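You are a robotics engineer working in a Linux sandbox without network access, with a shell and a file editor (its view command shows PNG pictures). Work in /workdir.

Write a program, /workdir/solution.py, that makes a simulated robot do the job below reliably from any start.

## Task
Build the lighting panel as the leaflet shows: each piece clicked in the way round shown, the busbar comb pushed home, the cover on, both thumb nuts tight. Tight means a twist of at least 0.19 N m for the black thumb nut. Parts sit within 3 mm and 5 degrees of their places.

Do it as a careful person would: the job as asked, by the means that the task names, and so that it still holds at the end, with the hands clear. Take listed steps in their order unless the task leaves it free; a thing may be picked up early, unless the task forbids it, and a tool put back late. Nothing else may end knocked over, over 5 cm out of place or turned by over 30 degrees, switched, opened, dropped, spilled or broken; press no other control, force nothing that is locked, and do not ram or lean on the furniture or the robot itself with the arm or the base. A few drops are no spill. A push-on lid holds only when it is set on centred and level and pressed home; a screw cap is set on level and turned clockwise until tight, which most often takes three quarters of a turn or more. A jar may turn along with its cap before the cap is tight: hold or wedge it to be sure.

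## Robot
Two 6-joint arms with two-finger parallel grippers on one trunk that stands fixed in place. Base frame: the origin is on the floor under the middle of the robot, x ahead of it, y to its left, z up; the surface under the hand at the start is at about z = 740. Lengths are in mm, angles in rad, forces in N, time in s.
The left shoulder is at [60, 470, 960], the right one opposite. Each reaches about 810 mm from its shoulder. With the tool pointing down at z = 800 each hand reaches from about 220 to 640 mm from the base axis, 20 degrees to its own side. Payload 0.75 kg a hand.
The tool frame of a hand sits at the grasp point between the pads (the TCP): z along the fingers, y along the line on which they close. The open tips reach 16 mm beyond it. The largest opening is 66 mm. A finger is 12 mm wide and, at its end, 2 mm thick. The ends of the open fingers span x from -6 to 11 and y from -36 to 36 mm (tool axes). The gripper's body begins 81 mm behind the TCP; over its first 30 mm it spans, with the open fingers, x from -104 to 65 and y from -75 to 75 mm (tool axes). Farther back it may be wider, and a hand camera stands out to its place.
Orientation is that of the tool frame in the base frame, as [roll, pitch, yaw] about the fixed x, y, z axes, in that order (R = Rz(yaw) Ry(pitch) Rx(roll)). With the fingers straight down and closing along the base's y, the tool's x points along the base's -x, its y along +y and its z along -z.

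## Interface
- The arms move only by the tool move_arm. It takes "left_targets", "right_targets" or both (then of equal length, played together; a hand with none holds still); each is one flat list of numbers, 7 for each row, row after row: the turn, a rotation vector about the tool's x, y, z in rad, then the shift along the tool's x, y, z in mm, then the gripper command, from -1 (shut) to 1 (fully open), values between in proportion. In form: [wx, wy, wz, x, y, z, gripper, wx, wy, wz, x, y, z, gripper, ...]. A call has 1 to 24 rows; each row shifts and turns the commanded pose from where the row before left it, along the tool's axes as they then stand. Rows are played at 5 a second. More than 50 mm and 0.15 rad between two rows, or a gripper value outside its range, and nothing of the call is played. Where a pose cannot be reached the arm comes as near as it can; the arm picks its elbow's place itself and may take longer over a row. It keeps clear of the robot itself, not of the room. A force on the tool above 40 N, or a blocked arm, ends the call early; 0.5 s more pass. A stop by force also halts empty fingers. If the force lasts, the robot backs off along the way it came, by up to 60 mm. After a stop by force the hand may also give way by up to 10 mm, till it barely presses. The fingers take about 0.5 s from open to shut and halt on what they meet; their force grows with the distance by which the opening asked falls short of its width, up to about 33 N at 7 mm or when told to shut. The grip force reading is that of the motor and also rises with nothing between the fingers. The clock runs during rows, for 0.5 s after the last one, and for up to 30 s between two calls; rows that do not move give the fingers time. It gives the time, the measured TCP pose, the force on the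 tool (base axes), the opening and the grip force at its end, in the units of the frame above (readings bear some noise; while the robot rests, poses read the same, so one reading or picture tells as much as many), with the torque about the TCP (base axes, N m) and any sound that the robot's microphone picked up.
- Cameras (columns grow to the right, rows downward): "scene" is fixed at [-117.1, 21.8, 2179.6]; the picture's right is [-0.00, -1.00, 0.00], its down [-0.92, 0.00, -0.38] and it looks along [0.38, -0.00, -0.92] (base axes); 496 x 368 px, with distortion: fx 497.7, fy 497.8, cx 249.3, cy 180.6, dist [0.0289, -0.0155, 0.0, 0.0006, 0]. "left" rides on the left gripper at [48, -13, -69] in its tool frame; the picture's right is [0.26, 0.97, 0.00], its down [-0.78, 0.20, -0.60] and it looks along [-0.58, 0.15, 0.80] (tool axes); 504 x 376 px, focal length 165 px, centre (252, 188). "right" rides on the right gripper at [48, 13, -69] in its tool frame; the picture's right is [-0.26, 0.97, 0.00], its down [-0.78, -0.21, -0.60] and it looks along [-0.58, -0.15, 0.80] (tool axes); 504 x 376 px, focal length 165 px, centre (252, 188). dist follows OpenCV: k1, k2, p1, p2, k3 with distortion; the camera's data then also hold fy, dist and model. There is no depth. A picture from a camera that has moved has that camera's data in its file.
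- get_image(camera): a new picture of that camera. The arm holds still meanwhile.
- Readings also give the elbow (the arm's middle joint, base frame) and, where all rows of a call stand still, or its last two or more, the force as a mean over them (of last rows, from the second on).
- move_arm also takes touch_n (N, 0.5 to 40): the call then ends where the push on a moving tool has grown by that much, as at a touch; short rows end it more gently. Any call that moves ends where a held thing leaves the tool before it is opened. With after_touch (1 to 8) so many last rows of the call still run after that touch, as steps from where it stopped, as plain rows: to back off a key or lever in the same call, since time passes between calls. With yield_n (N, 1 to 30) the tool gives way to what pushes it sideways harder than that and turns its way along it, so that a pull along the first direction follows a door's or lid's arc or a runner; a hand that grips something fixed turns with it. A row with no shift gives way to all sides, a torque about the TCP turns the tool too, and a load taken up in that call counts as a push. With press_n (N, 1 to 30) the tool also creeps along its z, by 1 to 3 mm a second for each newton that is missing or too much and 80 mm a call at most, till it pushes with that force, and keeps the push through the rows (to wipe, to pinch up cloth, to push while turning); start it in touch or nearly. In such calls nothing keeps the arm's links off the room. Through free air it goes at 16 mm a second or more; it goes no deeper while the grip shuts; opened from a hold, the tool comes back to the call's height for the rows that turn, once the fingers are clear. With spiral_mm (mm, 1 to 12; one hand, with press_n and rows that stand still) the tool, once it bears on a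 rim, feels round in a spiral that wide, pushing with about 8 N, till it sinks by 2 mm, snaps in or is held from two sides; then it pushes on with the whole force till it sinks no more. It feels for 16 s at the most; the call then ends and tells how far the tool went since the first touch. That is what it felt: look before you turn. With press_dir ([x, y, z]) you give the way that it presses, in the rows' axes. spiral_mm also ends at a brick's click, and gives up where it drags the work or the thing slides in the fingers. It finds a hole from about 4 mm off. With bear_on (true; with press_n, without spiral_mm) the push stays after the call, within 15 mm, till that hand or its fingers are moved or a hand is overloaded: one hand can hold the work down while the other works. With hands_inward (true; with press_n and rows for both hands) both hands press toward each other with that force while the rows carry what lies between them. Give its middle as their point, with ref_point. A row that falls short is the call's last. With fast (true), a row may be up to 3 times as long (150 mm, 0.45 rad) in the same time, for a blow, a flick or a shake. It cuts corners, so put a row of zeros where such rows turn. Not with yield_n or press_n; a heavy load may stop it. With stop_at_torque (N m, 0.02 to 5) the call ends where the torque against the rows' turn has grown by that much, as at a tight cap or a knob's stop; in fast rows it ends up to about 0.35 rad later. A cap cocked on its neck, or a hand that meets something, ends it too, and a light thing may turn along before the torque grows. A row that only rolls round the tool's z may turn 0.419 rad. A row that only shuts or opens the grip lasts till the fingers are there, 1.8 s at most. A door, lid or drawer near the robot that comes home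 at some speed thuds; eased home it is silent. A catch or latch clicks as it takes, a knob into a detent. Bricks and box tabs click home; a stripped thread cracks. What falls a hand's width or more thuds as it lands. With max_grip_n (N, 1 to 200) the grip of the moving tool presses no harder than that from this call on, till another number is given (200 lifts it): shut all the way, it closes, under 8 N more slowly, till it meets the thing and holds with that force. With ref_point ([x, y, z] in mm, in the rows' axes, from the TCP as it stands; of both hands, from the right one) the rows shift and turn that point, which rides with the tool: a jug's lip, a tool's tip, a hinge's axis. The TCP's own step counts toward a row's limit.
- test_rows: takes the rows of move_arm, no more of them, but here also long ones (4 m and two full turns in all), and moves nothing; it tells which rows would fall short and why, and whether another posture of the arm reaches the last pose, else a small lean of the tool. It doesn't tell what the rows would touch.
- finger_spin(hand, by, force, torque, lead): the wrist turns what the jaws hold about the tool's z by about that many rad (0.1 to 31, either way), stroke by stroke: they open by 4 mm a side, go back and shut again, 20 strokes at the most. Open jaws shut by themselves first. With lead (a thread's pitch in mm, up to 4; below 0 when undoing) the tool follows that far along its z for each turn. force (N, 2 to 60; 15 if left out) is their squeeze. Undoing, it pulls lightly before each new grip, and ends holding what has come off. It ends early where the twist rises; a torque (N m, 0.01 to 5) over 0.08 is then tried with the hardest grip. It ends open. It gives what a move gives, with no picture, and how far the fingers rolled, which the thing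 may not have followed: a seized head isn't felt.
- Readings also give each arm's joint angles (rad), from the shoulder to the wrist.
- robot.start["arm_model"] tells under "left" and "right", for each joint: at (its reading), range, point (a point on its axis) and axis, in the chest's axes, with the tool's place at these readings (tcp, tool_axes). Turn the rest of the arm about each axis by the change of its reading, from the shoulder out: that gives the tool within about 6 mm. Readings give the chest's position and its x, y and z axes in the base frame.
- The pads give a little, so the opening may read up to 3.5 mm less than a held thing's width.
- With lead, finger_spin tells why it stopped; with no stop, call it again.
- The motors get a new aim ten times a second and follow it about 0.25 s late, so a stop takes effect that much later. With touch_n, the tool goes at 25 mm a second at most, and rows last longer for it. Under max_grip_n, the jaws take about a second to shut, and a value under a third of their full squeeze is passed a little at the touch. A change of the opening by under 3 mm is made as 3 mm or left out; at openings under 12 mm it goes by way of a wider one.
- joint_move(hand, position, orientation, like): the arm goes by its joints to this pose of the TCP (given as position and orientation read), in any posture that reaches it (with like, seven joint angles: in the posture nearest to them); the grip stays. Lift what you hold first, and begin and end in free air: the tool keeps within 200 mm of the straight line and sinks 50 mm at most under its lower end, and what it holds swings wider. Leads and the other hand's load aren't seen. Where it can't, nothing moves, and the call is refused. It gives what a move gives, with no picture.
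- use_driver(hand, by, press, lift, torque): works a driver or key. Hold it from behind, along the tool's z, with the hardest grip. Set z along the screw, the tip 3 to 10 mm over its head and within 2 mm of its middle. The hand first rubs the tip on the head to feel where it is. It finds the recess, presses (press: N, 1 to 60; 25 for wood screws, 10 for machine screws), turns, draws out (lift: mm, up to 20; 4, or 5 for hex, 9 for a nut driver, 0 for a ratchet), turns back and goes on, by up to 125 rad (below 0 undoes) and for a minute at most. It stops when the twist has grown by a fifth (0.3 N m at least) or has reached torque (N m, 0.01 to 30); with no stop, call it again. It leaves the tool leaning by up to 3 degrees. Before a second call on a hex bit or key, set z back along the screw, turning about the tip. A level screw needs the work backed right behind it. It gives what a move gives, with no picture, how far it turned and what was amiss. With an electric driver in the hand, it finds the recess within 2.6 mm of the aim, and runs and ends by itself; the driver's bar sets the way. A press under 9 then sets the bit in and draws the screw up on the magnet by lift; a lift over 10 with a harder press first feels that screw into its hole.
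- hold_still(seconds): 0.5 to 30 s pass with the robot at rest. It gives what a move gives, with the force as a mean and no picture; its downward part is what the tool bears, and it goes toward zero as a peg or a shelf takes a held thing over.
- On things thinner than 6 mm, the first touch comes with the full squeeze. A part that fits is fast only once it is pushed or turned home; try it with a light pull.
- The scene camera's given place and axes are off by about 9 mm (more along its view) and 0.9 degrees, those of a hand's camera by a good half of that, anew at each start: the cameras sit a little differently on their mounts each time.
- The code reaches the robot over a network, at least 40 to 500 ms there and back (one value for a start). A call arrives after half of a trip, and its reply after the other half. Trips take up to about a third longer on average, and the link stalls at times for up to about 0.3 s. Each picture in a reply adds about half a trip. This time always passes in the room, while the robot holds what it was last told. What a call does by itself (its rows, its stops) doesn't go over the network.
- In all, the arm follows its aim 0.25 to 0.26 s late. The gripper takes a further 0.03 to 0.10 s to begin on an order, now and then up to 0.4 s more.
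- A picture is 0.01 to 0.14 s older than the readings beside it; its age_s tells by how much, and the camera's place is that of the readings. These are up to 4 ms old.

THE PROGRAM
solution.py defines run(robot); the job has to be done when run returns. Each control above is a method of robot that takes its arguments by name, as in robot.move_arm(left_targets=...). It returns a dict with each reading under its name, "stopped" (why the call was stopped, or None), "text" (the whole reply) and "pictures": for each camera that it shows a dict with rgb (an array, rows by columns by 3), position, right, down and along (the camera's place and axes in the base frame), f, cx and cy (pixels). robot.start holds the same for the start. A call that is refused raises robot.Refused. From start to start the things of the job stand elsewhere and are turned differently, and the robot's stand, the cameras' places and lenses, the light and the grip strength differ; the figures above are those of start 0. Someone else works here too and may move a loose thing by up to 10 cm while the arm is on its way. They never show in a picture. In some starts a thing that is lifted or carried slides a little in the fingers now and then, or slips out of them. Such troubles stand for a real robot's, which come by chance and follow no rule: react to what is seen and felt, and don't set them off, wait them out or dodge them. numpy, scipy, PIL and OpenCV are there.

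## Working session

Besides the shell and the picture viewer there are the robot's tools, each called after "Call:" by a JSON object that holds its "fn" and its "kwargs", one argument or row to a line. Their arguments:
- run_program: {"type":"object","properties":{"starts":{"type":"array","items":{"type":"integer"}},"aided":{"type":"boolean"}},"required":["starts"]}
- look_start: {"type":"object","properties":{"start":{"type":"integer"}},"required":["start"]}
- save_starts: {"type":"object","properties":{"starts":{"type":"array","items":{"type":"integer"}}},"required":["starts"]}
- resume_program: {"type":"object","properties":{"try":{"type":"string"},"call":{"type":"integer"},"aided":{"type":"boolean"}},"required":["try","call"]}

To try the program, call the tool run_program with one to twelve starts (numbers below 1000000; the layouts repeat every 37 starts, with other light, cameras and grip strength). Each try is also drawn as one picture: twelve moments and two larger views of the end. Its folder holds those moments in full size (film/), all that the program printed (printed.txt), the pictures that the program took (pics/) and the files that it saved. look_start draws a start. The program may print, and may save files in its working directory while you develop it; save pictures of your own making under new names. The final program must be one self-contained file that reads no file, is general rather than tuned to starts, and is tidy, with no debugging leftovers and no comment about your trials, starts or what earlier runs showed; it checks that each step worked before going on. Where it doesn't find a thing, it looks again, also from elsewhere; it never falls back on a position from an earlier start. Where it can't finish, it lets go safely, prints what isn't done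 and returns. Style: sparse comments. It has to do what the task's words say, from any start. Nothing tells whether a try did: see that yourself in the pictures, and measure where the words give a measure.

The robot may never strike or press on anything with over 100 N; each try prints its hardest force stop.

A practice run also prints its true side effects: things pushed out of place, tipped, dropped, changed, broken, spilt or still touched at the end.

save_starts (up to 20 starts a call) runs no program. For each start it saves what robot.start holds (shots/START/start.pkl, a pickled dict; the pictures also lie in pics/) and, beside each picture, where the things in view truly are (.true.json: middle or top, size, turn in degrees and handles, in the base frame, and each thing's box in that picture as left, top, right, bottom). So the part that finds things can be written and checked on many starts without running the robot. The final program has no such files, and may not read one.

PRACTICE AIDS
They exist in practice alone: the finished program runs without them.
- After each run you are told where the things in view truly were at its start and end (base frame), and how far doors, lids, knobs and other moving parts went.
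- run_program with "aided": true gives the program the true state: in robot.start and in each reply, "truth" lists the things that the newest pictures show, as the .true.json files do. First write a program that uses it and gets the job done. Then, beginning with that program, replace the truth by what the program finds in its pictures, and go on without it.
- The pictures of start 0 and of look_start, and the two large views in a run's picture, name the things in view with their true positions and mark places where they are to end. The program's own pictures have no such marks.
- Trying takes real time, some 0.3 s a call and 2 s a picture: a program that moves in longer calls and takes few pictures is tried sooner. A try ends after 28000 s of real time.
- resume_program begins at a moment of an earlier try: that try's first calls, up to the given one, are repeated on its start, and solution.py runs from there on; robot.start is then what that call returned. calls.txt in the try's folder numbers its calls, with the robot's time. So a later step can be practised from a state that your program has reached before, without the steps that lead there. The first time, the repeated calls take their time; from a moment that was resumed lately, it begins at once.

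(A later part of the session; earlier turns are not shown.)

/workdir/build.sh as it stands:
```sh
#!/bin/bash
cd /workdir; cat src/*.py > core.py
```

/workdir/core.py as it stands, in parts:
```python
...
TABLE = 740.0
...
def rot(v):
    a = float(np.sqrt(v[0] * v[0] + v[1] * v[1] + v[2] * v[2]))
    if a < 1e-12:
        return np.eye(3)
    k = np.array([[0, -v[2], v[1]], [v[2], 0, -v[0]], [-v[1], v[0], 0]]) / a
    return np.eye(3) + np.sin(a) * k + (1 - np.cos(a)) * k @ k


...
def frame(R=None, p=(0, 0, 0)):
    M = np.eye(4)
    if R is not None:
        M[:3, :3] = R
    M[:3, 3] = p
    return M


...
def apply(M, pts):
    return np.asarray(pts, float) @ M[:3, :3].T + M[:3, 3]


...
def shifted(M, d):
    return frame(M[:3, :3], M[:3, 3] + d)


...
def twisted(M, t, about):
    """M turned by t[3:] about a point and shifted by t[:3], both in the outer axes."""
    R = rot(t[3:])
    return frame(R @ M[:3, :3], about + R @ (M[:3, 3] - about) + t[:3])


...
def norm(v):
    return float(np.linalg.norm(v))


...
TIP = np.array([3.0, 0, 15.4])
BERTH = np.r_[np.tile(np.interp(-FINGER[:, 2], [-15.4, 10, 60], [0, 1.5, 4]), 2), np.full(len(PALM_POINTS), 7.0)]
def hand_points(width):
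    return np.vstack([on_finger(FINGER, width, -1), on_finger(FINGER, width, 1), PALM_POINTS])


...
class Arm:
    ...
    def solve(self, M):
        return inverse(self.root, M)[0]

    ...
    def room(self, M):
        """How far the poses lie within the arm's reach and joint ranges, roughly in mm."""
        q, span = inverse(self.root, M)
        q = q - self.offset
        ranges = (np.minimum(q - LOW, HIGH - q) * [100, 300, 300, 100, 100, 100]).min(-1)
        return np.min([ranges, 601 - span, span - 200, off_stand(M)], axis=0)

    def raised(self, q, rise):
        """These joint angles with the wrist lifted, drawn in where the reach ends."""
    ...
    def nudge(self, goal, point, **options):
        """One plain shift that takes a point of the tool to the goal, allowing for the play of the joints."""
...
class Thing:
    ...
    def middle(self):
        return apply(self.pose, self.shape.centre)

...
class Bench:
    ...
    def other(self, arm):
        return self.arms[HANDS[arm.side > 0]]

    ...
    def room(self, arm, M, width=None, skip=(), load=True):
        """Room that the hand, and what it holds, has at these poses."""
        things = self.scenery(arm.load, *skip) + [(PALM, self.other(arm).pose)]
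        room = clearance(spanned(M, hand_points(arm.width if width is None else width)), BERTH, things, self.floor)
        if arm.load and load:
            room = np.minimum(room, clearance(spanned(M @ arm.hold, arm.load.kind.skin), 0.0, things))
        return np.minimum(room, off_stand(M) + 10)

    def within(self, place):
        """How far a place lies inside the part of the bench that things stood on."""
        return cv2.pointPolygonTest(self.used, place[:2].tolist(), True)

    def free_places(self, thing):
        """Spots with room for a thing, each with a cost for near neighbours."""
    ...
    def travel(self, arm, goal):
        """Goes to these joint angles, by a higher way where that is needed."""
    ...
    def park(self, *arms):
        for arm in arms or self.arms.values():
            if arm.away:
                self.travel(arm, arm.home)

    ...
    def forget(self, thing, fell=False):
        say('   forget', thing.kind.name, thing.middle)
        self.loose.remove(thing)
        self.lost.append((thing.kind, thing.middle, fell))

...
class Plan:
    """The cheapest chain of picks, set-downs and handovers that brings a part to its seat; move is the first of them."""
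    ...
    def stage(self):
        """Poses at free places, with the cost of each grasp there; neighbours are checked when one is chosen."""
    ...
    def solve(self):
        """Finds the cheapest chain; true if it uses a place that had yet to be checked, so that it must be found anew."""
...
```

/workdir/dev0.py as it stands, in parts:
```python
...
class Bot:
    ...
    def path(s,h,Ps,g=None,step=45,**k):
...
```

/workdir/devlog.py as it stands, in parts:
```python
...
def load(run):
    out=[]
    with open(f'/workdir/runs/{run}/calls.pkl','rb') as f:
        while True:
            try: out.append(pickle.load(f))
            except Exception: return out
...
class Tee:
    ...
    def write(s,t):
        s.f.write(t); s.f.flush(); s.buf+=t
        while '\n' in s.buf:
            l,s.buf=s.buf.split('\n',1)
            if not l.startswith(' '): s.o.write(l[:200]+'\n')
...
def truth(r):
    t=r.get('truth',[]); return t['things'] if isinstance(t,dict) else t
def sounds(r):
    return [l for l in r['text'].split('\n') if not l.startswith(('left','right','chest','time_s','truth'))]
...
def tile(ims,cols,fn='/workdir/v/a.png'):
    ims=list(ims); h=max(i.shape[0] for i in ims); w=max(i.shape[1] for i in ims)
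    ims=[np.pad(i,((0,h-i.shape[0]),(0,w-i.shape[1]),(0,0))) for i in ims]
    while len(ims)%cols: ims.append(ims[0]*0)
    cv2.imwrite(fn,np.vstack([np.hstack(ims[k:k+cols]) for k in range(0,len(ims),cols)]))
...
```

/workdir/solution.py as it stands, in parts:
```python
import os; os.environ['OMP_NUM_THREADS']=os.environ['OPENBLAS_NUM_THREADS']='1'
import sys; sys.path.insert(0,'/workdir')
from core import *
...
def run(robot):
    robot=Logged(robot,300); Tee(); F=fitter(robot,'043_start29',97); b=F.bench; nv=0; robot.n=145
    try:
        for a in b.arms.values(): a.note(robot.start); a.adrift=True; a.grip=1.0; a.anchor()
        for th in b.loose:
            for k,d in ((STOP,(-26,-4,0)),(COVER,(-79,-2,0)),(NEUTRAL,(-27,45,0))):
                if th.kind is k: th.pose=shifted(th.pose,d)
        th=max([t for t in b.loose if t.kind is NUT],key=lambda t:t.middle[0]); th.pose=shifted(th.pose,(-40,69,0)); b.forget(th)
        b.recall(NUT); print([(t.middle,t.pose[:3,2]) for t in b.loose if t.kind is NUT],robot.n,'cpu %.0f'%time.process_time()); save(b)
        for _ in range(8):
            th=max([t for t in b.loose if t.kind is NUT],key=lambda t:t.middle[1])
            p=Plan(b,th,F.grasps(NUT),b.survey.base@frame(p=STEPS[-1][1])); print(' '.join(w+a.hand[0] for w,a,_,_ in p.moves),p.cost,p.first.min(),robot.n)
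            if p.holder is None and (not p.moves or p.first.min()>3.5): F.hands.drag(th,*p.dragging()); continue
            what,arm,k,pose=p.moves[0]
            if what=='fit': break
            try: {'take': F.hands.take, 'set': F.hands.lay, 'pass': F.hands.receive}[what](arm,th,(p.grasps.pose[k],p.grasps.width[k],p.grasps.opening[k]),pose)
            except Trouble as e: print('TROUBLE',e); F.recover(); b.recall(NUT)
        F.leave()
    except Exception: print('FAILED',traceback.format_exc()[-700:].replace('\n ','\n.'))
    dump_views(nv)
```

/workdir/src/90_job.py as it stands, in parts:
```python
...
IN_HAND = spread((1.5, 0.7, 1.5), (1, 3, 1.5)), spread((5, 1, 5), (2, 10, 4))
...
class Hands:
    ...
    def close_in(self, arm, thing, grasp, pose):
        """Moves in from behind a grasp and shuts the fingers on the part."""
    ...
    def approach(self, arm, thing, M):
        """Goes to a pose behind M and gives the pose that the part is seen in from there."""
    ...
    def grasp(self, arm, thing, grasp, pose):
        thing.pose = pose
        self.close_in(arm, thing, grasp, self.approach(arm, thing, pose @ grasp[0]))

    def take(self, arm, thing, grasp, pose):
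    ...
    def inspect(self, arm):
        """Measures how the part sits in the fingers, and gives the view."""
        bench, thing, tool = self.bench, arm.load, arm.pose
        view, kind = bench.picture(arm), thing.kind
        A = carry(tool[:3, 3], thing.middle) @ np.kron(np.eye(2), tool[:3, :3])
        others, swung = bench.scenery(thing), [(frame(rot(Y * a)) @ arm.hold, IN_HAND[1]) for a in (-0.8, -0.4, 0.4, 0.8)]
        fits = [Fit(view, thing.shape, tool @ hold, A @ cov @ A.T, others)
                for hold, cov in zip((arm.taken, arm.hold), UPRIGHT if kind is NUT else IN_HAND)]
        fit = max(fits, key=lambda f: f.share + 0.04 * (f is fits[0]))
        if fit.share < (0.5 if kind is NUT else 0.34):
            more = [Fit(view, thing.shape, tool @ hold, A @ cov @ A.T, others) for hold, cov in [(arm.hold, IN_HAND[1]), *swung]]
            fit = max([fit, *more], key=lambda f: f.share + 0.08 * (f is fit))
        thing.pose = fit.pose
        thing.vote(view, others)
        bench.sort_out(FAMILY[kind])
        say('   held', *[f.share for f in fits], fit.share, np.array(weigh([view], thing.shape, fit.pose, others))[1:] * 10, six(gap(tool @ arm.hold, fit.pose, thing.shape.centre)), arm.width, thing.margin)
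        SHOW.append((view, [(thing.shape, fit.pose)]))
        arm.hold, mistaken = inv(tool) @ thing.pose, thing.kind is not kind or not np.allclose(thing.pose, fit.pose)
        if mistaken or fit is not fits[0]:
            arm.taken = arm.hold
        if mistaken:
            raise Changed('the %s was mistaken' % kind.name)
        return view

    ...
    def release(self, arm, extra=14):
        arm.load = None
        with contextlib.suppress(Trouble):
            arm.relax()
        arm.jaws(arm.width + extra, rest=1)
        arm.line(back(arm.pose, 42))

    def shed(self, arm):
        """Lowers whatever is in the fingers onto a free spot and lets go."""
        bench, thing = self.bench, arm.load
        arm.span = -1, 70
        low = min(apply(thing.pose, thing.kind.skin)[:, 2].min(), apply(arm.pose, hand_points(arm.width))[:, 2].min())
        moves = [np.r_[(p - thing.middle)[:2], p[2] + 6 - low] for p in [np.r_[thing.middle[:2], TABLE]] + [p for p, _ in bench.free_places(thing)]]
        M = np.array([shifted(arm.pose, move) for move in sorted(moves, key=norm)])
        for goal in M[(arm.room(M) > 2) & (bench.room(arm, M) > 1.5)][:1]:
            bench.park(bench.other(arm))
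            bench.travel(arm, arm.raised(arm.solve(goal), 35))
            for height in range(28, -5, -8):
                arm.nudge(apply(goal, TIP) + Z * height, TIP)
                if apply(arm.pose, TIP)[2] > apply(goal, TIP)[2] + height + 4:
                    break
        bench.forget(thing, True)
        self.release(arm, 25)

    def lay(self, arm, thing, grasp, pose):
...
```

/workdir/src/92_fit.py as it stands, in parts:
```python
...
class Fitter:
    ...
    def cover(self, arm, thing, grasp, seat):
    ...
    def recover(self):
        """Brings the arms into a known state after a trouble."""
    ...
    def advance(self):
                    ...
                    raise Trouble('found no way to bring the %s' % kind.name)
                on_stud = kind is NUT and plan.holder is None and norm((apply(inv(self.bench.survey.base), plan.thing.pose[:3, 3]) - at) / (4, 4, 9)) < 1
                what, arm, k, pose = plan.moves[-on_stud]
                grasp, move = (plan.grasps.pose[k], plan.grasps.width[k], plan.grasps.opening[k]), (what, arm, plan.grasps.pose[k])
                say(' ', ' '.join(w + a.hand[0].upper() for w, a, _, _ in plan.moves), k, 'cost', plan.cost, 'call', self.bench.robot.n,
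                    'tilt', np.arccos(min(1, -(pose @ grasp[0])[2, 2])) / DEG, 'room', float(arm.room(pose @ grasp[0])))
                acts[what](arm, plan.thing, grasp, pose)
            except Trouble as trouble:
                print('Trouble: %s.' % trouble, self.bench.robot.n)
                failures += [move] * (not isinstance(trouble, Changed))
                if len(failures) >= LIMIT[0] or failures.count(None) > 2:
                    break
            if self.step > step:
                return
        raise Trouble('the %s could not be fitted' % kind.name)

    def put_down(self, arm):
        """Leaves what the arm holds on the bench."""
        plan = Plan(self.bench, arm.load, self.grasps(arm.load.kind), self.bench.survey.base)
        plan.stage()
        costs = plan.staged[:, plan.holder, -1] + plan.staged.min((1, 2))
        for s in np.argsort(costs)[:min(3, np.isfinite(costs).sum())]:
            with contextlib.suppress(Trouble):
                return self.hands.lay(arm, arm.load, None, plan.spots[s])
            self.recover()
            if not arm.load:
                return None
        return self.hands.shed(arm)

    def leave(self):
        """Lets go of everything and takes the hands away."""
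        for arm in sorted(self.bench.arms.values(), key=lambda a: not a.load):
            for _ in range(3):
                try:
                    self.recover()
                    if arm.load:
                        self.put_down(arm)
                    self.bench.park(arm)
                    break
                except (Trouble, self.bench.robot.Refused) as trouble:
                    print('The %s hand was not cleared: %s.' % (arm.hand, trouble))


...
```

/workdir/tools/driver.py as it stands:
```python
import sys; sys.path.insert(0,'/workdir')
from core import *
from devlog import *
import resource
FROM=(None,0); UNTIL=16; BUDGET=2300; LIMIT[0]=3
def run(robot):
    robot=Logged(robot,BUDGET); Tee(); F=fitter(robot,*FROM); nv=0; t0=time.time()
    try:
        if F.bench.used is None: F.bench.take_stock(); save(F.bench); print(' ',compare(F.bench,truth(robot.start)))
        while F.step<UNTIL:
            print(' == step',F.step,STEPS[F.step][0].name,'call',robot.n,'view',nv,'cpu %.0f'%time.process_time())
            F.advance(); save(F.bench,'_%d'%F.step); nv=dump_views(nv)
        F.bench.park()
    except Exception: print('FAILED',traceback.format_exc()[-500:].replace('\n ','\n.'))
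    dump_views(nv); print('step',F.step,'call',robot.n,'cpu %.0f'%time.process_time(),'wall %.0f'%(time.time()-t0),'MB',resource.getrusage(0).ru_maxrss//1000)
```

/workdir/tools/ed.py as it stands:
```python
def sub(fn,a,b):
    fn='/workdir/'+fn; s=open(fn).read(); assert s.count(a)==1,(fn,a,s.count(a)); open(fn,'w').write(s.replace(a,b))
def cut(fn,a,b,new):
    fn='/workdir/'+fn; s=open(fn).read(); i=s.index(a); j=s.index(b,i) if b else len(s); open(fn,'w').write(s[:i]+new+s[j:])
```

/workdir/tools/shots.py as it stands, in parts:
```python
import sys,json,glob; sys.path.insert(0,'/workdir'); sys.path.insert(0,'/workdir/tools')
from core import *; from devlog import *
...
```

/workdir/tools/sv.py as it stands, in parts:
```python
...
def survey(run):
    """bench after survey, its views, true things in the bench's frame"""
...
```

Call:
{"fn": "resume_program", "kwargs": {
  "try": "043_start29",
  "call": 145,
  "aided": true
}}

```text
start 29: the program ran to its end; ended at 540 s after 47 calls; force stops 0; side effects: lb nut1 on the floor; picture: runs/044_start29/film.png
truly, at the start (base frame, mm): busbar comb middle [400.0, 408.0, 748.0], turned 134.0 degrees; white panel cover middle [649.0, 611.0, 766.0], turned 110.0 degrees; blue neutral bar middle [638.0, 186.0, 748.0], turned 86.0 degrees; green earth bar middle [633.0, 362.0, 748.0], turned -76.0 degrees; red main switch middle [477.0, -264.0, 758.0], turned -105.0 degrees; black earth leakage trip middle [324.0, 29.0, 758.0], turned 9.0 degrees; green breaker middle [351.0, -156.0, 778.0], turned -89.0 degrees; green breaker middle [477.0, -77.0, 778.0], turned -84.0 degrees; yellow breaker middle [330.0, -239.0, 778.0], turned -96.0 degrees; blue breaker middle [436.0, -15.0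, 778.0], turned -84.0 degrees; blue breaker middle [516.0, -154.0, 778.0], turned -93.0 degrees; grey time switch middle [646.0, -151.0, 758.0], turned 104.0 degrees; white blanking piece middle [667.0, -261.0, 749.0], turned -22.0 degrees; black end stop middle [596.0, -35.0, 745.0], turned 57.0 degrees; black thumb nut middle [649.0, 48.0, 748.0], turned 39.0 degrees; black thumb nut middle [496.0, -360.0, 748.0], turned 0.0 degrees
truly, at the end (base frame, mm): busbar comb middle [400.0, 408.0, 748.0], turned 134.0 degrees; white panel cover middle [570.0, 609.0, 766.0], turned 110.0 degrees; blue neutral bar middle [611.0, 231.0, 748.0], turned 86.0 degrees; green earth bar middle [633.0, 362.0, 748.0], turned -76.0 degrees; red main switch middle [477.0, -264.0, 758.0], turned -105.0 degrees; black earth leakage trip middle [324.0, 29.0, 758.0], turned 9.0 degrees; green breaker middle [351.0, -156.0, 778.0], turned -89.0 degrees; green breaker middle [477.0, -77.0, 778.0], turned -84.0 degrees; yellow breaker middle [330.0, -239.0, 778.0], turned -96.0 degrees; blue breaker middle [436.0, -15.0, 778.0], turned -84.0 degrees; blue breaker middle [516.0, -154.0, 778.0], turned -93.0 degrees; grey time switch middle [646.0, -151.0, 758.0], turned 104.0 degrees; white blanking piece middle [667.0, -261.0, 749.0], turned -22.0 degrees; black end stop middle [570.0, -39.0, 745.0], turned 56.0 degrees; black thumb nut middle [379.0, -180.0, 8.0], turned -73.0 degrees; black thumb nut middle [496.0, -360.0, 748.0], turned 0.0 degrees
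[(array([ 488.75, -364.12,  748.55]), array([-0.,  0.,  1.])), (array([637.19,  59.34, 748.55]), array([ 0., -0.,  1.]))] 168 cpu 4
takel setl takel fitl 7.808348870918337 1.3895154531936176 168
fitl 2.723751975078853 0.0 178
```

```bash
cd /workdir; cat runs/044_start29/log.txt | cut -c1-170; ls runs/044_start29/views; python - <<'EOF'
import sys; sys.path.insert(0,'/workdir')
from devlog import *
import glob
L=load('044_start29')
for i,(n,k,r) in enumerate(L):
    if n=='get_image' or sounds(r):
        t=[(x['centre'],x['tilt']) for x in truth(r) if 'nut' in x['name']]
        print(i+145,n,t if n=='get_image' else '',[s for s in sounds(r) if 'heard' in s or 'stop' in s])
tile([cv2.resize(cv2.imread(f),None,fx=.6,fy=.6) for f in sorted(glob.glob('runs/044_start29/views/*.jpg'))],3)
EOF
```

```text
   forget black thumb nut [604.9 110.3 748.6]
[(array([ 488.75, -364.12,  748.55]), array([-0.,  0.,  1.])), (array([637.19,  59.34, 748.55]), array([ 0., -0.,  1.]))] 168 cpu 4
takel setl takel fitl 7.808348870918337 1.3895154531936176 168
   look 0.4 [175.    0.4   0.3   1. ] [-0.8  1.1  0.2 -0.   0.   0. ] inf
   in [ 0.9  0.   1.5  0.1  0.5 -0.3] width 23.1 25.6
   held 0.21 0.21 0.33 [4.5 1.7 8.5] [ -0.2   1.    7.7 -32.6 -33.4   0.3] 23.1 inf
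fitl 2.723751975078853 0.0 178
   held 0.24 0.23 0.7 [4.5 4.4 8.5] [ -0.1   0.7  -4.2 -38.5  21.8   0.7] 23.1 inf
   held 0.68 0.7 0.68 [5.  3.  8.5] [ 0.2  0.1 -0.1  0.  -0.  -0. ] 23.1 inf
   held 0.35 0.35 0.35 [5.5 5.5 8.5] [ 0.2  0.1 -0.1 -0.  -0.   0. ] 23.1 inf
   forget black thumb nut [309.9 129.9 773.4]
000.jpg
001.jpg
002.jpg
003.jpg
004.jpg
149 get_image [([642.0, 64.0, 752.0], 90), ([496.0, -360.0, 748.0], 0)] []
151 get_image [([642.0, 64.0, 752.0], 90), ([496.0, -360.0, 748.0], 0)] []
153 get_image [([642.0, 64.0, 752.0], 90), ([496.0, -360.0, 748.0], 0)] []
157 get_image [([642.0, 64.0, 752.0], 90), ([496.0, -360.0, 748.0], 0)] []
160 get_image [([642.0, 64.0, 752.0], 90), ([496.0, -360.0, 748.0], 0)] []
162 get_image [([642.0, 64.0, 752.0], 90), ([496.0, -360.0, 748.0], 0)] []
164 get_image [([642.0, 64.0, 752.0], 90), ([496.0, -360.0, 748.0], 0)] []
166 get_image [([642.0, 64.0, 752.0], 90), ([496.0, -360.0, 748.0], 0)] []
168 get_image [([642.0, 64.0, 752.0], 90), ([496.0, -360.0, 748.0], 0)] []
170 get_image [([642.0, 64.0, 752.0], 90), ([496.0, -360.0, 748.0], 0)] []
178 get_image [([642.0, 65.0, 781.0], 90), ([496.0, -360.0, 748.0], 0)] []
180 get_image [([316.0, 136.0, 771.0], 43), ([496.0, -360.0, 748.0], 0)] []
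182 get_image [([316.0, 134.0, 776.0], 1), ([496.0, -360.0, 748.0], 0)] []
188 get_image [([312.0, 134.0, 775.0], 1), ([496.0, -360.0, 748.0], 0)] []
190 move_arm  ['heard: thud']
```

View /workdir/v/a.png

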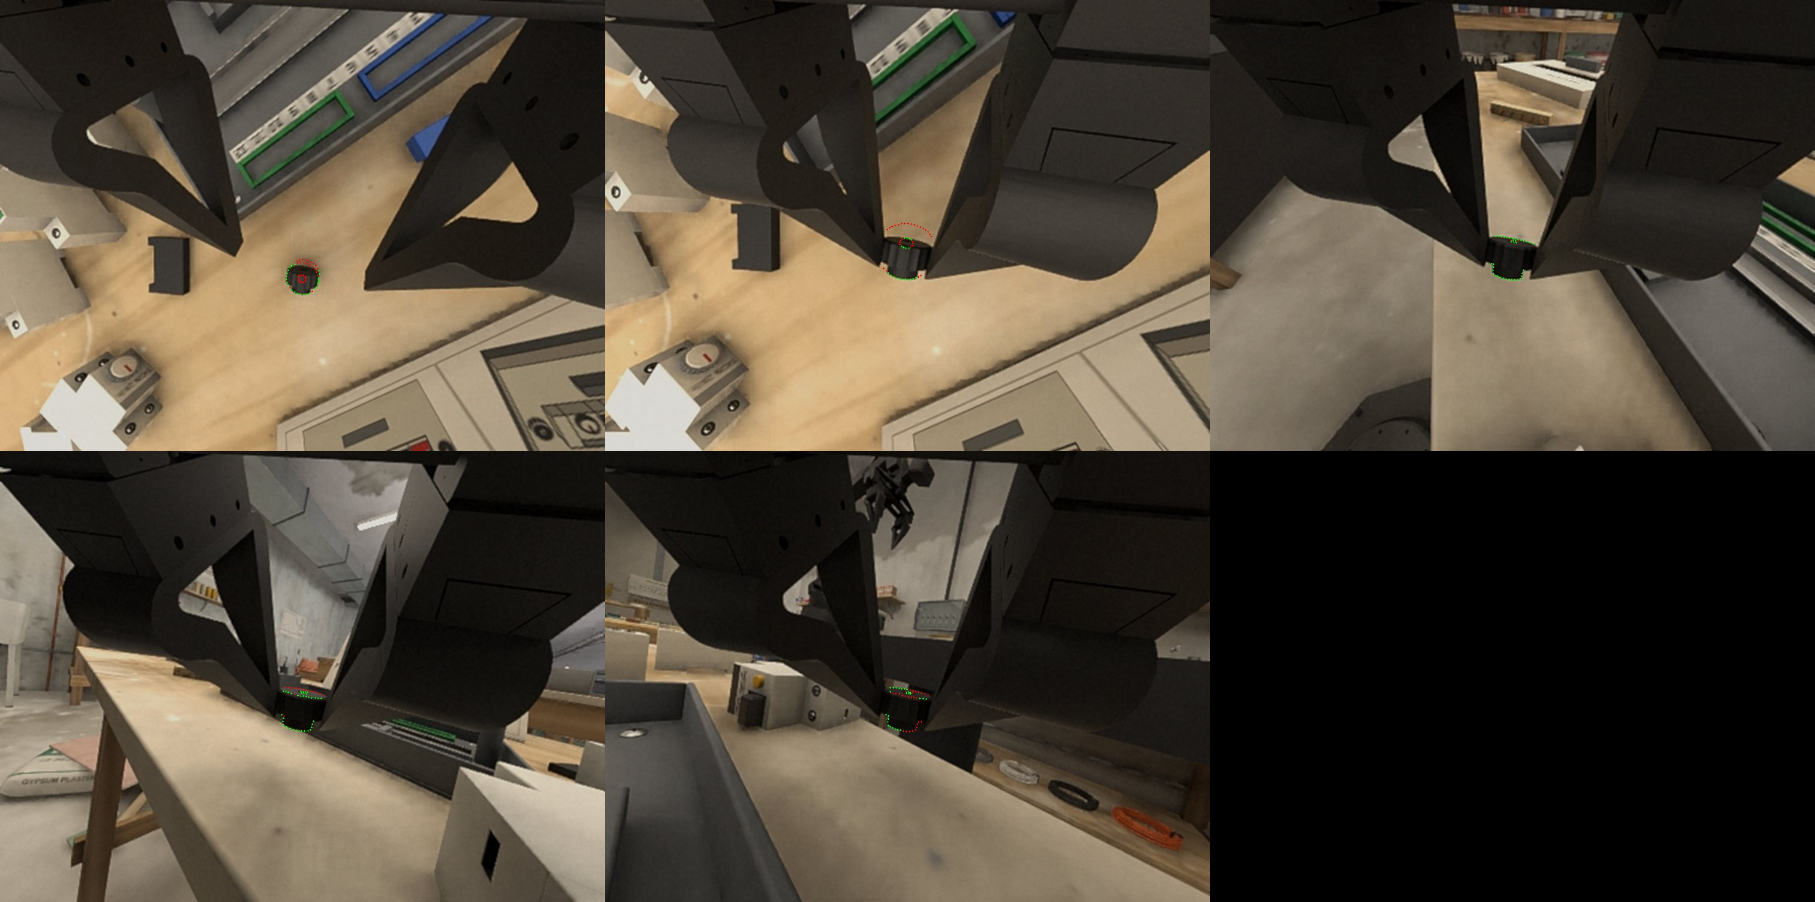

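```bash
cd /workdir/tools; export OMP_NUM_THREADS=1 OPENBLAS_NUM_THREADS=1; python - <<'EOF'
import sys; sys.path.insert(0,'/workdir/tools')
from ed import *
J='src/90_job.py'
cut(J,"        low = min(apply(thing.pose","        bench.forget(thing, True)\n        self.release(arm, 25)",'''        low = min(apply(thing.pose, thing.kind.skin)[:, 2].min(), (apply(arm.pose, hand_points(arm.width))[:, 2] - BERTH).min())
        places = [np.r_[thing.middle[:2], TABLE]] + [p for p, _ in bench.free_places(thing)]
        M = np.array([shifted(arm.pose, np.r_[(p - thing.middle)[:2], p[2] + 4 - low]) for p in places])
        merit = [min(bench.within(p), 70) / 20 - norm(p - thing.middle) / 200 for p in places]
        goal = M[(np.minimum(arm.room(M), 4) + 3 * np.minimum(bench.room(arm, M), 4) + merit).argmax()]
        with contextlib.suppress(Trouble):
            bench.park(bench.other(arm))
            bench.travel(arm, arm.raised(arm.solve(goal), 35))
            for height in range(26, -15, -8):
                arm.nudge(apply(goal, TIP) + Z * height, TIP)
                if apply(arm.pose, TIP)[2] > apply(goal, TIP)[2] + height + 4:
                    break
''')
sub(J,"for a in (-0.8, -0.4, 0.4, 0.8)]","for a in np.arange(-1.6, 1.7, 0.4)]")
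sub(J,"for hold, cov in [(arm.hold, IN_HAND[1]), *swung]]","for hold, cov in swung]")
sub(J,"(frame(rot(Y * a)) @ arm.hold, IN_HAND[1])","(twisted(arm.hold, np.r_[0, 0, 0, Y * a], TIP - 7 * Z), IN_HAND[1])")
sub(J,'''        self.close_in(arm, thing, grasp, self.approach(arm, thing, pose @ grasp[0]))
''','''        pose = self.approach(arm, thing, pose @ grasp[0])
        try:
            self.close_in(arm, thing, grasp, pose)
        except Trouble:
            self.bench.forget(thing, True)
            raise
''')
F='src/92_fit.py'
cut(F,"        plan = Plan(self.bench, arm.load, self.grasps(arm.load.kind)","    def leave(",'''        for rank in (0, 0, 12, 30):
            plan = Plan(self.bench, arm.load, self.grasps(arm.load.kind), self.bench.survey.base)
            plan.stage()
            costs = plan.staged[:, plan.holder, -1] + plan.staged.min((1, 2))
            if np.isfinite(costs).sum() > rank:
                with contextlib.suppress(Trouble):
                    self.hands.lay(arm, arm.load, None, plan.spots[np.argsort(costs)[rank]])
                self.recover()
            if not arm.load:
                return
        self.hands.shed(arm)

''')
EOF
../build.sh; cd ..; sed -i 's/b.forget(th)$/b.forget(th,True)/' solution.py
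```

```text
(no output)
```

Call:
{"fn": "resume_program", "kwargs": {
  "try": "043_start29",
  "call": 145,
  "aided": true
}}

```text
start 29: the program ran to its end; ended at 527 s after 48 calls; force stops 0; side effects: none; picture: runs/045_start29/film.png
truly, at the start (base frame, mm): busbar comb middle [400.0, 408.0, 748.0], turned 134.0 degrees; white panel cover middle [649.0, 611.0, 766.0], turned 110.0 degrees; blue neutral bar middle [638.0, 186.0, 748.0], turned 86.0 degrees; green earth bar middle [633.0, 362.0, 748.0], turned -76.0 degrees; red main switch middle [477.0, -264.0, 758.0], turned -105.0 degrees; black earth leakage trip middle [324.0, 29.0, 758.0], turned 9.0 degrees; green breaker middle [351.0, -156.0, 778.0], turned -89.0 degrees; green breaker middle [477.0, -77.0, 778.0], turned -84.0 degrees; yellow breaker middle [330.0, -239.0, 778.0], turned -96.0 degrees; blue breaker middle [436.0, -15.0, 778.0], turned -84.0 degrees; blue breaker middle [516.0, -154.0, 778.0], turned -93.0 degrees; grey time switch middle [646.0, -151.0, 758.0], turned 104.0 degrees; white blanking piece middle [667.0, -261.0, 749.0], turned -22.0 degrees; black end stop middle [596.0, -35.0, 745.0], turned 57.0 degrees; black thumb nut middle [649.0, 48.0, 748.0], turned 39.0 degrees; black thumb nut middle [496.0, -360.0, 748.0], turned 0.0 degrees
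truly, at the end (base frame, mm): busbar comb middle [400.0, 408.0, 748.0], turned 134.0 degrees; white panel cover middle [570.0, 609.0, 766.0], turned 110.0 degrees; blue neutral bar middle [611.0, 231.0, 748.0], turned 86.0 degrees; green earth bar middle [633.0, 362.0, 748.0], turned -76.0 degrees; red main switch middle [477.0, -264.0, 758.0], turned -105.0 degrees; black earth leakage trip middle [324.0, 29.0, 758.0], turned 9.0 degrees; green breaker middle [351.0, -156.0, 778.0], turned -89.0 degrees; green breaker middle [477.0, -77.0, 778.0], turned -84.0 degrees; yellow breaker middle [330.0, -239.0, 778.0], turned -96.0 degrees; blue breaker middle [436.0, -15.0, 778.0], turned -84.0 degrees; blue breaker middle [516.0, -154.0, 778.0], turned -93.0 degrees; grey time switch middle [646.0, -151.0, 758.0], turned 104.0 degrees; white blanking piece middle [667.0, -261.0, 749.0], turned -22.0 degrees; black end stop middle [570.0, -39.0, 745.0], turned 56.0 degrees; black thumb nut middle [316.0, 132.0, 748.0], turned 173.0 degrees; black thumb nut middle [496.0, -360.0, 748.0], turned 0.0 degrees
[(array([ 488.75, -364.12,  748.55]), array([-0.,  0.,  1.])), (array([639.63,  57.59, 752.3 ]), array([-0.79,  0.62,  0.  ]))] 153 cpu 2
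takel setl takel fitl 9.206985306926073 1.2417461954240925 153
setl takel fitl 7.42865494615599 0.0 163
takel fitl 2.4082857578673424 0.4397152897380956 172
fitl 2.0213930501674238 0.0 182
```

```bash
cd /workdir; python - <<'EOF'
s=open('tools/driver.py').read()
s="import os; os.environ['OMP_NUM_THREADS']=os.environ['OPENBLAS_NUM_THREADS']='1'\n"+s.replace("import resource","import resource; cv2.setNumThreads(1)").replace("LIMIT[0]=3","LIMIT[0]=5").replace("[-500:]","[-300:]")
open('tools/driver.py','w').write(s)
EOF
sed -i "s/print('Trouble: %s.' % trouble, self.bench.robot.n)/print('%d: %s.' % (self.bench.robot.n, trouble))/" src/92_fit.py; ./build.sh; cp tools/driver.py solution.py
```

```text
(no output)
```

Call:
{"fn": "run_program", "kwargs": {
  "starts": [4,5,16,18,21,29],
  "aided": true
}}

```text
start 4: the program ran to its end; ended at 2488 s after 1406 calls; force stops 0; side effects: none; picture: runs/046_start4/film.png
truly, at the start (base frame, mm): busbar comb middle [289.0, -66.0, 748.0], turned 130.0 degrees; white panel cover middle [385.0, 343.0, 766.0], turned -176.0 degrees; blue neutral bar middle [734.0, 329.0, 748.0], turned 138.0 degrees; green earth bar middle [620.0, 272.0, 748.0], turned 177.0 degrees; red main switch middle [467.0, -375.0, 758.0], turned -137.0 degrees; black earth leakage trip middle [330.0, -439.0, 758.0], turned 30.0 degrees; green breaker middle [303.0, -247.0, 778.0], turned -87.0 degrees; green breaker middle [432.0, -154.0, 778.0], turned -77.0 degrees; yellow breaker middle [325.0, -305.0, 778.0], turned -84.0 degrees; blue breaker middle [282.0, -160.0, 778.0], turned -68.0 degrees; blue breaker middle [434.0, -230.0, 778.0], turned -98.0 degrees; grey time switch middle [580.0, -116.0, 758.0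], turned 157.0 degrees; white blanking piece middle [540.0, -251.0, 749.0], turned -163.0 degrees; black end stop middle [577.0, -451.0, 745.0], turned -59.0 degrees; black thumb nut middle [609.0, -214.0, 748.0], turned 26.0 degrees; black thumb nut middle [674.0, -282.0, 748.0], turned -174.0 degrees
truly, at the end (base frame, mm): white panel cover middle [425.0, 74.0, 790.0], turned -90.0 degrees; red main switch middle [425.0, 165.0, 784.0], turned -90.0 degrees; black earth leakage trip middle [425.0, 129.0, 784.0], turned -89.0 degrees; green breaker middle [425.0, 84.0, 784.0], turned -90.0 degrees; green breaker middle [425.0, 102.0, 784.0], turned -90.0 degrees; yellow breaker middle [425.0, 66.0, 784.0], turned -90.0 degrees; blue breaker middle [425.0, 30.0, 784.0], turned -90.0 degrees; blue breaker middle [425.0, 48.0, 784.0], turned -90.0 degrees; grey time switch middle [425.0, 3.0, 782.0], turned -90.0 degrees; white blanking piece middle [425.0, -24.0, 779.0], turned -90.0 degrees; black thumb nut middle [425.0, 204.0, 802.0], turned -103.0 degrees; black thumb nut middle [425.0, -54.0, 802.0], turned -98.0 degrees
171: the red main switch slipped.
452: the blue breaker slipped.
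step 16 call 1406 cpu 100 wall 1363 MB 466

start 5: the program ran to its end; ended at 239 s after 111 calls; force stops 0; side effects: none; picture: runs/046_start5/film.png
truly, at the start (base frame, mm): busbar comb middle [286.0, 46.0, 748.0], turned 94.0 degrees; white panel cover middle [409.0, 384.0, 766.0], turned 74.0 degrees; blue neutral bar middle [636.0, 127.0, 748.0], turned -173.0 degrees; green earth bar middle [628.0, 359.0, 748.0], turned 23.0 degrees; red main switch middle [363.0, -398.0, 758.0], turned -105.0 degrees; black earth leakage trip middle [338.0, -97.0, 758.0], turned -31.0 degrees; green breaker middle [504.0, -318.0, 778.0], turned -53.0 degrees; green breaker middle [486.0, -171.0, 778.0], turned -75.0 degrees; yellow breaker middle [340.0, -259.0, 778.0], turned -76.0 degrees; blue breaker middle [356.0, -199.0, 778.0], turned -88.0 degrees; blue breaker middle [536.0, -254.0, 778.0], turned -101.0 degrees; grey time switch middle [606.0, -166.0, 758.0], turned -61.0 degrees; white blanking piece middle [339.0, 35.0, 749.0], turned 84.0 degrees; black end stop middle [584.0, -450.0, 745.0], turned -54.0 degrees; black thumb nut middle [632.0, -279.0, 748.0], turned 162.0 degrees; black thumb nut middle [686.0, -257.0, 748.0], turned -164.0 degrees
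truly, at the end (base frame, mm): busbar comb middle [286.0, 46.0, 748.0], turned 94.0 degrees; white panel cover middle [409.0, 384.0, 766.0], turned 74.0 degrees; blue neutral bar middle [625.0, 295.0, 748.0], turned -178.0 degrees; green earth bar middle [628.0, 359.0, 748.0], turned 23.0 degrees; red main switch middle [363.0, -398.0, 758.0], turned -105.0 degrees; black earth leakage trip middle [338.0, -97.0, 758.0], turned -31.0 degrees; green breaker middle [504.0, -318.0, 778.0], turned -53.0 degrees; green breaker middle [486.0, -171.0, 778.0], turned -75.0 degrees; yellow breaker middle [340.0, -259.0, 778.0], turned -76.0 degrees; blue breaker middle [356.0, -199.0, 778.0], turned -88.0 degrees; blue breaker middle [536.0, -254.0, 778.0], turned -101.0 degrees; grey time switch middle [606.0, -166.0, 758.0], turned -61.0 degrees; white blanking piece middle [339.0, 35.0, 749.0], turned 84.0 degrees; black end stop middle [584.0, -450.0, 745.0], turned -54.0 degrees; black thumb nut middle [632.0, -279.0, 748.0], turned 162.0 degrees; black thumb nut middle [686.0, -257.0, 748.0], turned -164.0 degrees
49: the blue neutral bar slipped.
111: found no way to bring the blue neutral bar.
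111: found no way to bring the blue neutral bar.
111: found no way to bring the blue neutral bar.
FAILED recent call last):
. File "solution.py", line 13, in run
.   F.advance(); save(F.bench,'_%d'%F.step); nv=dump_views(nv)
.   ~~~~~~~~~^^
. File "/workdir/core.py", line 2417, in advance
.   raise Trouble('the %s could not be fitted' % kind.name)
core.Trouble: the blue neutral bar could not be fitted

step 0 call 111 cpu 36 wall 163 MB 462

start 16: the program ran to its end; ended at 1941 s after 1208 calls; force stops 0; side effects: none; picture: runs/046_start16/film.png
truly, at the start (base frame, mm): busbar comb middle [262.0, -174.0, 748.0], turned 53.0 degrees; white panel cover middle [403.0, 323.0, 766.0], turned 75.0 degrees; blue neutral bar middle [569.0, 153.0, 748.0], turned 97.0 degrees; green earth bar middle [731.0, 344.0, 748.0], turned -179.0 degrees; red main switch middle [588.0, -308.0, 758.0], turned 8.0 degrees; black earth leakage trip middle [517.0, -554.0, 758.0], turned 55.0 degrees; green breaker middle [285.0, -412.0, 778.0], turned -81.0 degrees; green breaker middle [424.0, -259.0, 778.0], turned -95.0 degrees; yellow breaker middle [452.0, -461.0, 778.0], turned -111.0 degrees; blue breaker middle [300.0, -266.0, 778.0], turned -67.0 degrees; blue breaker middle [461.0, -351.0, 778.0], turned -95.0 degrees; grey time switch middle [591.0, -145.0, 758.0], turned 178.0 degrees; white blanking piece middle [681.0, -398.0, 749.0], turned -127.0 degrees; black end stop middle [553.0, 21.0, 745.0], turned -169.0 degrees; black thumb nut middle [618.0, -529.0, 748.0], turned 41.0 degrees; black thumb nut middle [604.0, -388.0, 748.0], turned -13.0 degrees
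truly, at the end (base frame, mm): white panel cover middle [425.0, -74.0, 790.0], turned -90.0 degrees; red main switch middle [425.0, 15.0, 784.0], turned -90.0 degrees; black earth leakage trip middle [425.0, -21.0, 784.0], turned -90.0 degrees; green breaker middle [425.0, -66.0, 784.0], turned -90.0 degrees; green breaker middle [425.0, -48.0, 784.0], turned -90.0 degrees; yellow breaker middle [425.0, -84.0, 784.0], turned -90.0 degrees; blue breaker middle [425.0, -120.0, 784.0], turned -90.0 degrees; blue breaker middle [425.0, -102.0, 784.0], turned -90.0 degrees; grey time switch middle [425.0, -147.0, 782.0], turned -90.0 degrees; white blanking piece middle [425.0, -174.0, 779.0], turned -90.0 degrees; black thumb nut middle [425.0, -204.0, 802.0], turned -135.0 degrees; black thumb nut middle [425.0, 54.0, 802.0], turned -33.0 degrees
256: the yellow breaker slipped.
step 16 call 1208 cpu 83 wall 1118 MB 461

start 18: the program ran to its end; ended at 2155 s after 1308 calls; force stops 0; side effects: none; picture: runs/046_start18/film.png
truly, at the start (base frame, mm): busbar comb middle [361.0, -76.0, 748.0], turned -12.0 degrees; white panel cover middle [399.0, 385.0, 766.0], turned -86.0 degrees; blue neutral bar middle [716.0, 431.0, 748.0], turned -172.0 degrees; green earth bar middle [577.0, 441.0, 748.0], turned -99.0 degrees; red main switch middle [647.0, -386.0, 758.0], turned -105.0 degrees; black earth leakage trip middle [340.0, -143.0, 778.0], turned -90.0 degrees; green breaker middle [354.0, -256.0, 778.0], turned -106.0 degrees; green breaker middle [478.0, -117.0, 778.0], turned -81.0 degrees; yellow breaker middle [414.0, -317.0, 778.0], turned -87.0 degrees; blue breaker middle [347.0, -199.0, 778.0], turned -84.0 degrees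; blue breaker middle [579.0, -197.0, 778.0], turned -112.0 degrees; grey time switch middle [633.0, 176.0, 758.0], turned -5.0 degrees; white blanking piece middle [698.0, -229.0, 749.0], turned -96.0 degrees; black end stop middle [632.0, 37.0, 745.0], turned -81.0 degrees; black thumb nut middle [329.0, -450.0, 748.0], turned 118.0 degrees; black thumb nut middle [433.0, -407.0, 748.0], turned -31.0 degrees
truly, at the end (base frame, mm): white panel cover middle [475.0, 76.0, 790.0], turned -90.0 degrees; red main switch middle [475.0, 165.0, 784.0], turned -90.0 degrees; black earth leakage trip middle [475.0, 129.0, 784.0], turned -90.0 degrees; green breaker middle [475.0, 84.0, 784.0], turned -90.0 degrees; green breaker middle [475.0, 102.0, 784.0], turned -90.0 degrees; yellow breaker middle [475.0, 66.0, 784.0], turned -90.0 degrees; blue breaker middle [475.0, 48.0, 784.0], turned -90.0 degrees; blue breaker middle [475.0, 30.0, 784.0], turned -90.0 degrees; grey time switch middle [475.0, 3.0, 782.0], turned -90.0 degrees; white blanking piece middle [475.0, -24.0, 779.0], turned -90.0 degrees; black thumb nut middle [475.0, -54.0, 802.0], turned -43.0 degrees; black thumb nut middle [475.0, 204.0, 802.0], turned -104.0 degrees
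369: the blue breaker slipped.
568: the busbar comb is not as it was.
570: the busbar comb is not as it was.
step 16 call 1308 cpu 86 wall 1187 MB 466

start 21: the program ran to its end; ended at 2168 s after 1346 calls; force stops 1, the hardest at 40 N; side effects: none; picture: runs/046_start21/film.png
truly, at the start (base frame, mm): busbar comb middle [579.0, 177.0, 748.0], turned -56.0 degrees; white panel cover middle [345.0, 450.0, 766.0], turned -91.0 degrees; blue neutral bar middle [581.0, 434.0, 748.0], turned 175.0 degrees; green earth bar middle [657.0, 522.0, 748.0], turned 5.0 degrees; red main switch middle [575.0, -119.0, 758.0], turned 59.0 degrees; black earth leakage trip middle [282.0, -14.0, 758.0], turned 171.0 degrees; green breaker middle [303.0, -189.0, 778.0], turned -91.0 degrees; green breaker middle [449.0, -81.0, 778.0], turned -80.0 degrees; yellow breaker middle [299.0, -241.0, 778.0], turned -116.0 degrees; blue breaker middle [362.0, -141.0, 778.0], turned -106.0 degrees; blue breaker middle [436.0, -233.0, 778.0], turned -66.0 degrees; grey time switch middle [656.0, -253.0, 758.0], turned 71.0 degrees; white blanking piece middle [355.0, -345.0, 749.0], turned 121.0 degrees; black end stop middle [448.0, -349.0, 745.0], turned -25.0 degrees; black thumb nut middle [574.0, -3.0, 748.0], turned 26.0 degrees; black thumb nut middle [472.0, -173.0, 748.0], turned -145.0 degrees
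truly, at the end (base frame, mm): white panel cover middle [424.0, 126.0, 790.0], turned -90.0 degrees; red main switch middle [425.0, 215.0, 784.0], turned -90.0 degrees; black earth leakage trip middle [425.0, 179.0, 784.0], turned -90.0 degrees; green breaker middle [425.0, 134.0, 784.0], turned -90.0 degrees; green breaker middle [425.0, 152.0, 784.0], turned -90.0 degrees; yellow breaker middle [425.0, 116.0, 784.0], turned -90.0 degrees; blue breaker middle [425.0, 80.0, 784.0], turned -90.0 degrees; blue breaker middle [425.0, 98.0, 784.0], turned -90.0 degrees; grey time switch middle [425.0, 53.0, 782.0], turned -90.0 degrees; white blanking piece middle [425.0, 26.0, 779.0], turned -90.0 degrees; black thumb nut middle [425.0, -4.0, 802.0], turned -162.0 degrees; black thumb nut middle [425.0, 254.0, 802.0], turned 140.0 degrees
160: the red main switch slipped.
256: the left arm was stopped: stopped in row 3 (left hand): the force on the tool passed its limit at 40 N (the readings are from after the stop); the commanded pose is now the measured one.
470: the grey time switch is not as it was.
step 16 call 1346 cpu 106 wall 1248 MB 462

start 29: the program ran to its end; ended at 2388 s after 1274 calls; force stops 0; side effects: none; picture: runs/046_start29/film.png
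truly, at the start (base frame, mm): busbar comb middle [400.0, 408.0, 748.0], turned 134.0 degrees; white panel cover middle [649.0, 611.0, 766.0], turned 110.0 degrees; blue neutral bar middle [638.0, 186.0, 748.0], turned 86.0 degrees; green earth bar middle [633.0, 362.0, 748.0], turned -76.0 degrees; red main switch middle [477.0, -264.0, 758.0], turned -105.0 degrees; black earth leakage trip middle [324.0, 29.0, 758.0], turned 9.0 degrees; green breaker middle [351.0, -156.0, 778.0], turned -89.0 degrees; green breaker middle [477.0, -77.0, 778.0], turned -84.0 degrees; yellow breaker middle [330.0, -239.0, 778.0], turned -96.0 degrees; blue breaker middle [436.0, -15.0, 778.0], turned -84.0 degrees; blue breaker middle [516.0, -154.0, 778.0], turned -93.0 degrees; grey time switch middle [646.0, -151.0, 758.0], turned 104.0 degrees; white blanking piece middle [667.0, -261.0, 749.0], turned -22.0 degrees; black end stop middle [596.0, -35.0, 745.0], turned 57.0 degrees; black thumb nut middle [649.0, 48.0, 748.0], turned 39.0 degrees; black thumb nut middle [496.0, -360.0, 748.0], turned 0.0 degrees
truly, at the end (base frame, mm): white panel cover middle [476.0, 175.0, 790.0], turned -90.0 degrees; red main switch middle [475.0, 265.0, 784.0], turned -90.0 degrees; black earth leakage trip middle [475.0, 229.0, 784.0], turned -90.0 degrees; green breaker middle [475.0, 202.0, 784.0], turned -90.0 degrees; green breaker middle [475.0, 184.0, 784.0], turned -90.0 degrees; yellow breaker middle [475.0, 166.0, 784.0], turned -90.0 degrees; blue breaker middle [475.0, 130.0, 784.0], turned -90.0 degrees; blue breaker middle [475.0, 148.0, 784.0], turned -90.0 degrees; grey time switch middle [475.0, 103.0, 782.0], turned -89.0 degrees; white blanking piece middle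 [475.0, 76.0, 779.0], turned -90.0 degrees; black thumb nut middle [649.0, 48.0, 748.0], turned 39.0 degrees; black thumb nut middle [475.0, 304.0, 802.0], turned 117.0 degrees; leaflet middle [836.0, 183.0, 873.0], turned -90.0 degrees
515: the blue breaker did not go in.
627: the blue breaker did not go in.
638: the blue breaker is not as it was.
1274: found no way to bring the black thumb nut.
1274: found no way to bring the black thumb nut.
1274: found no way to bring the black thumb nut.
FAILED  recent call last):
. File "solution.py", line 13, in run
.   F.advance(); save(F.bench,'_%d'%F.step); nv=dump_views(nv)
.   ~~~~~~~~~^^
. File "/workdir/core.py", line 2417, in advance
.   raise Trouble('the %s could not be fitted' % kind.name)
core.Trouble: the black thumb nut could not be fitted

step 15 call 1274 cpu 122 wall 1340 MB 461
```

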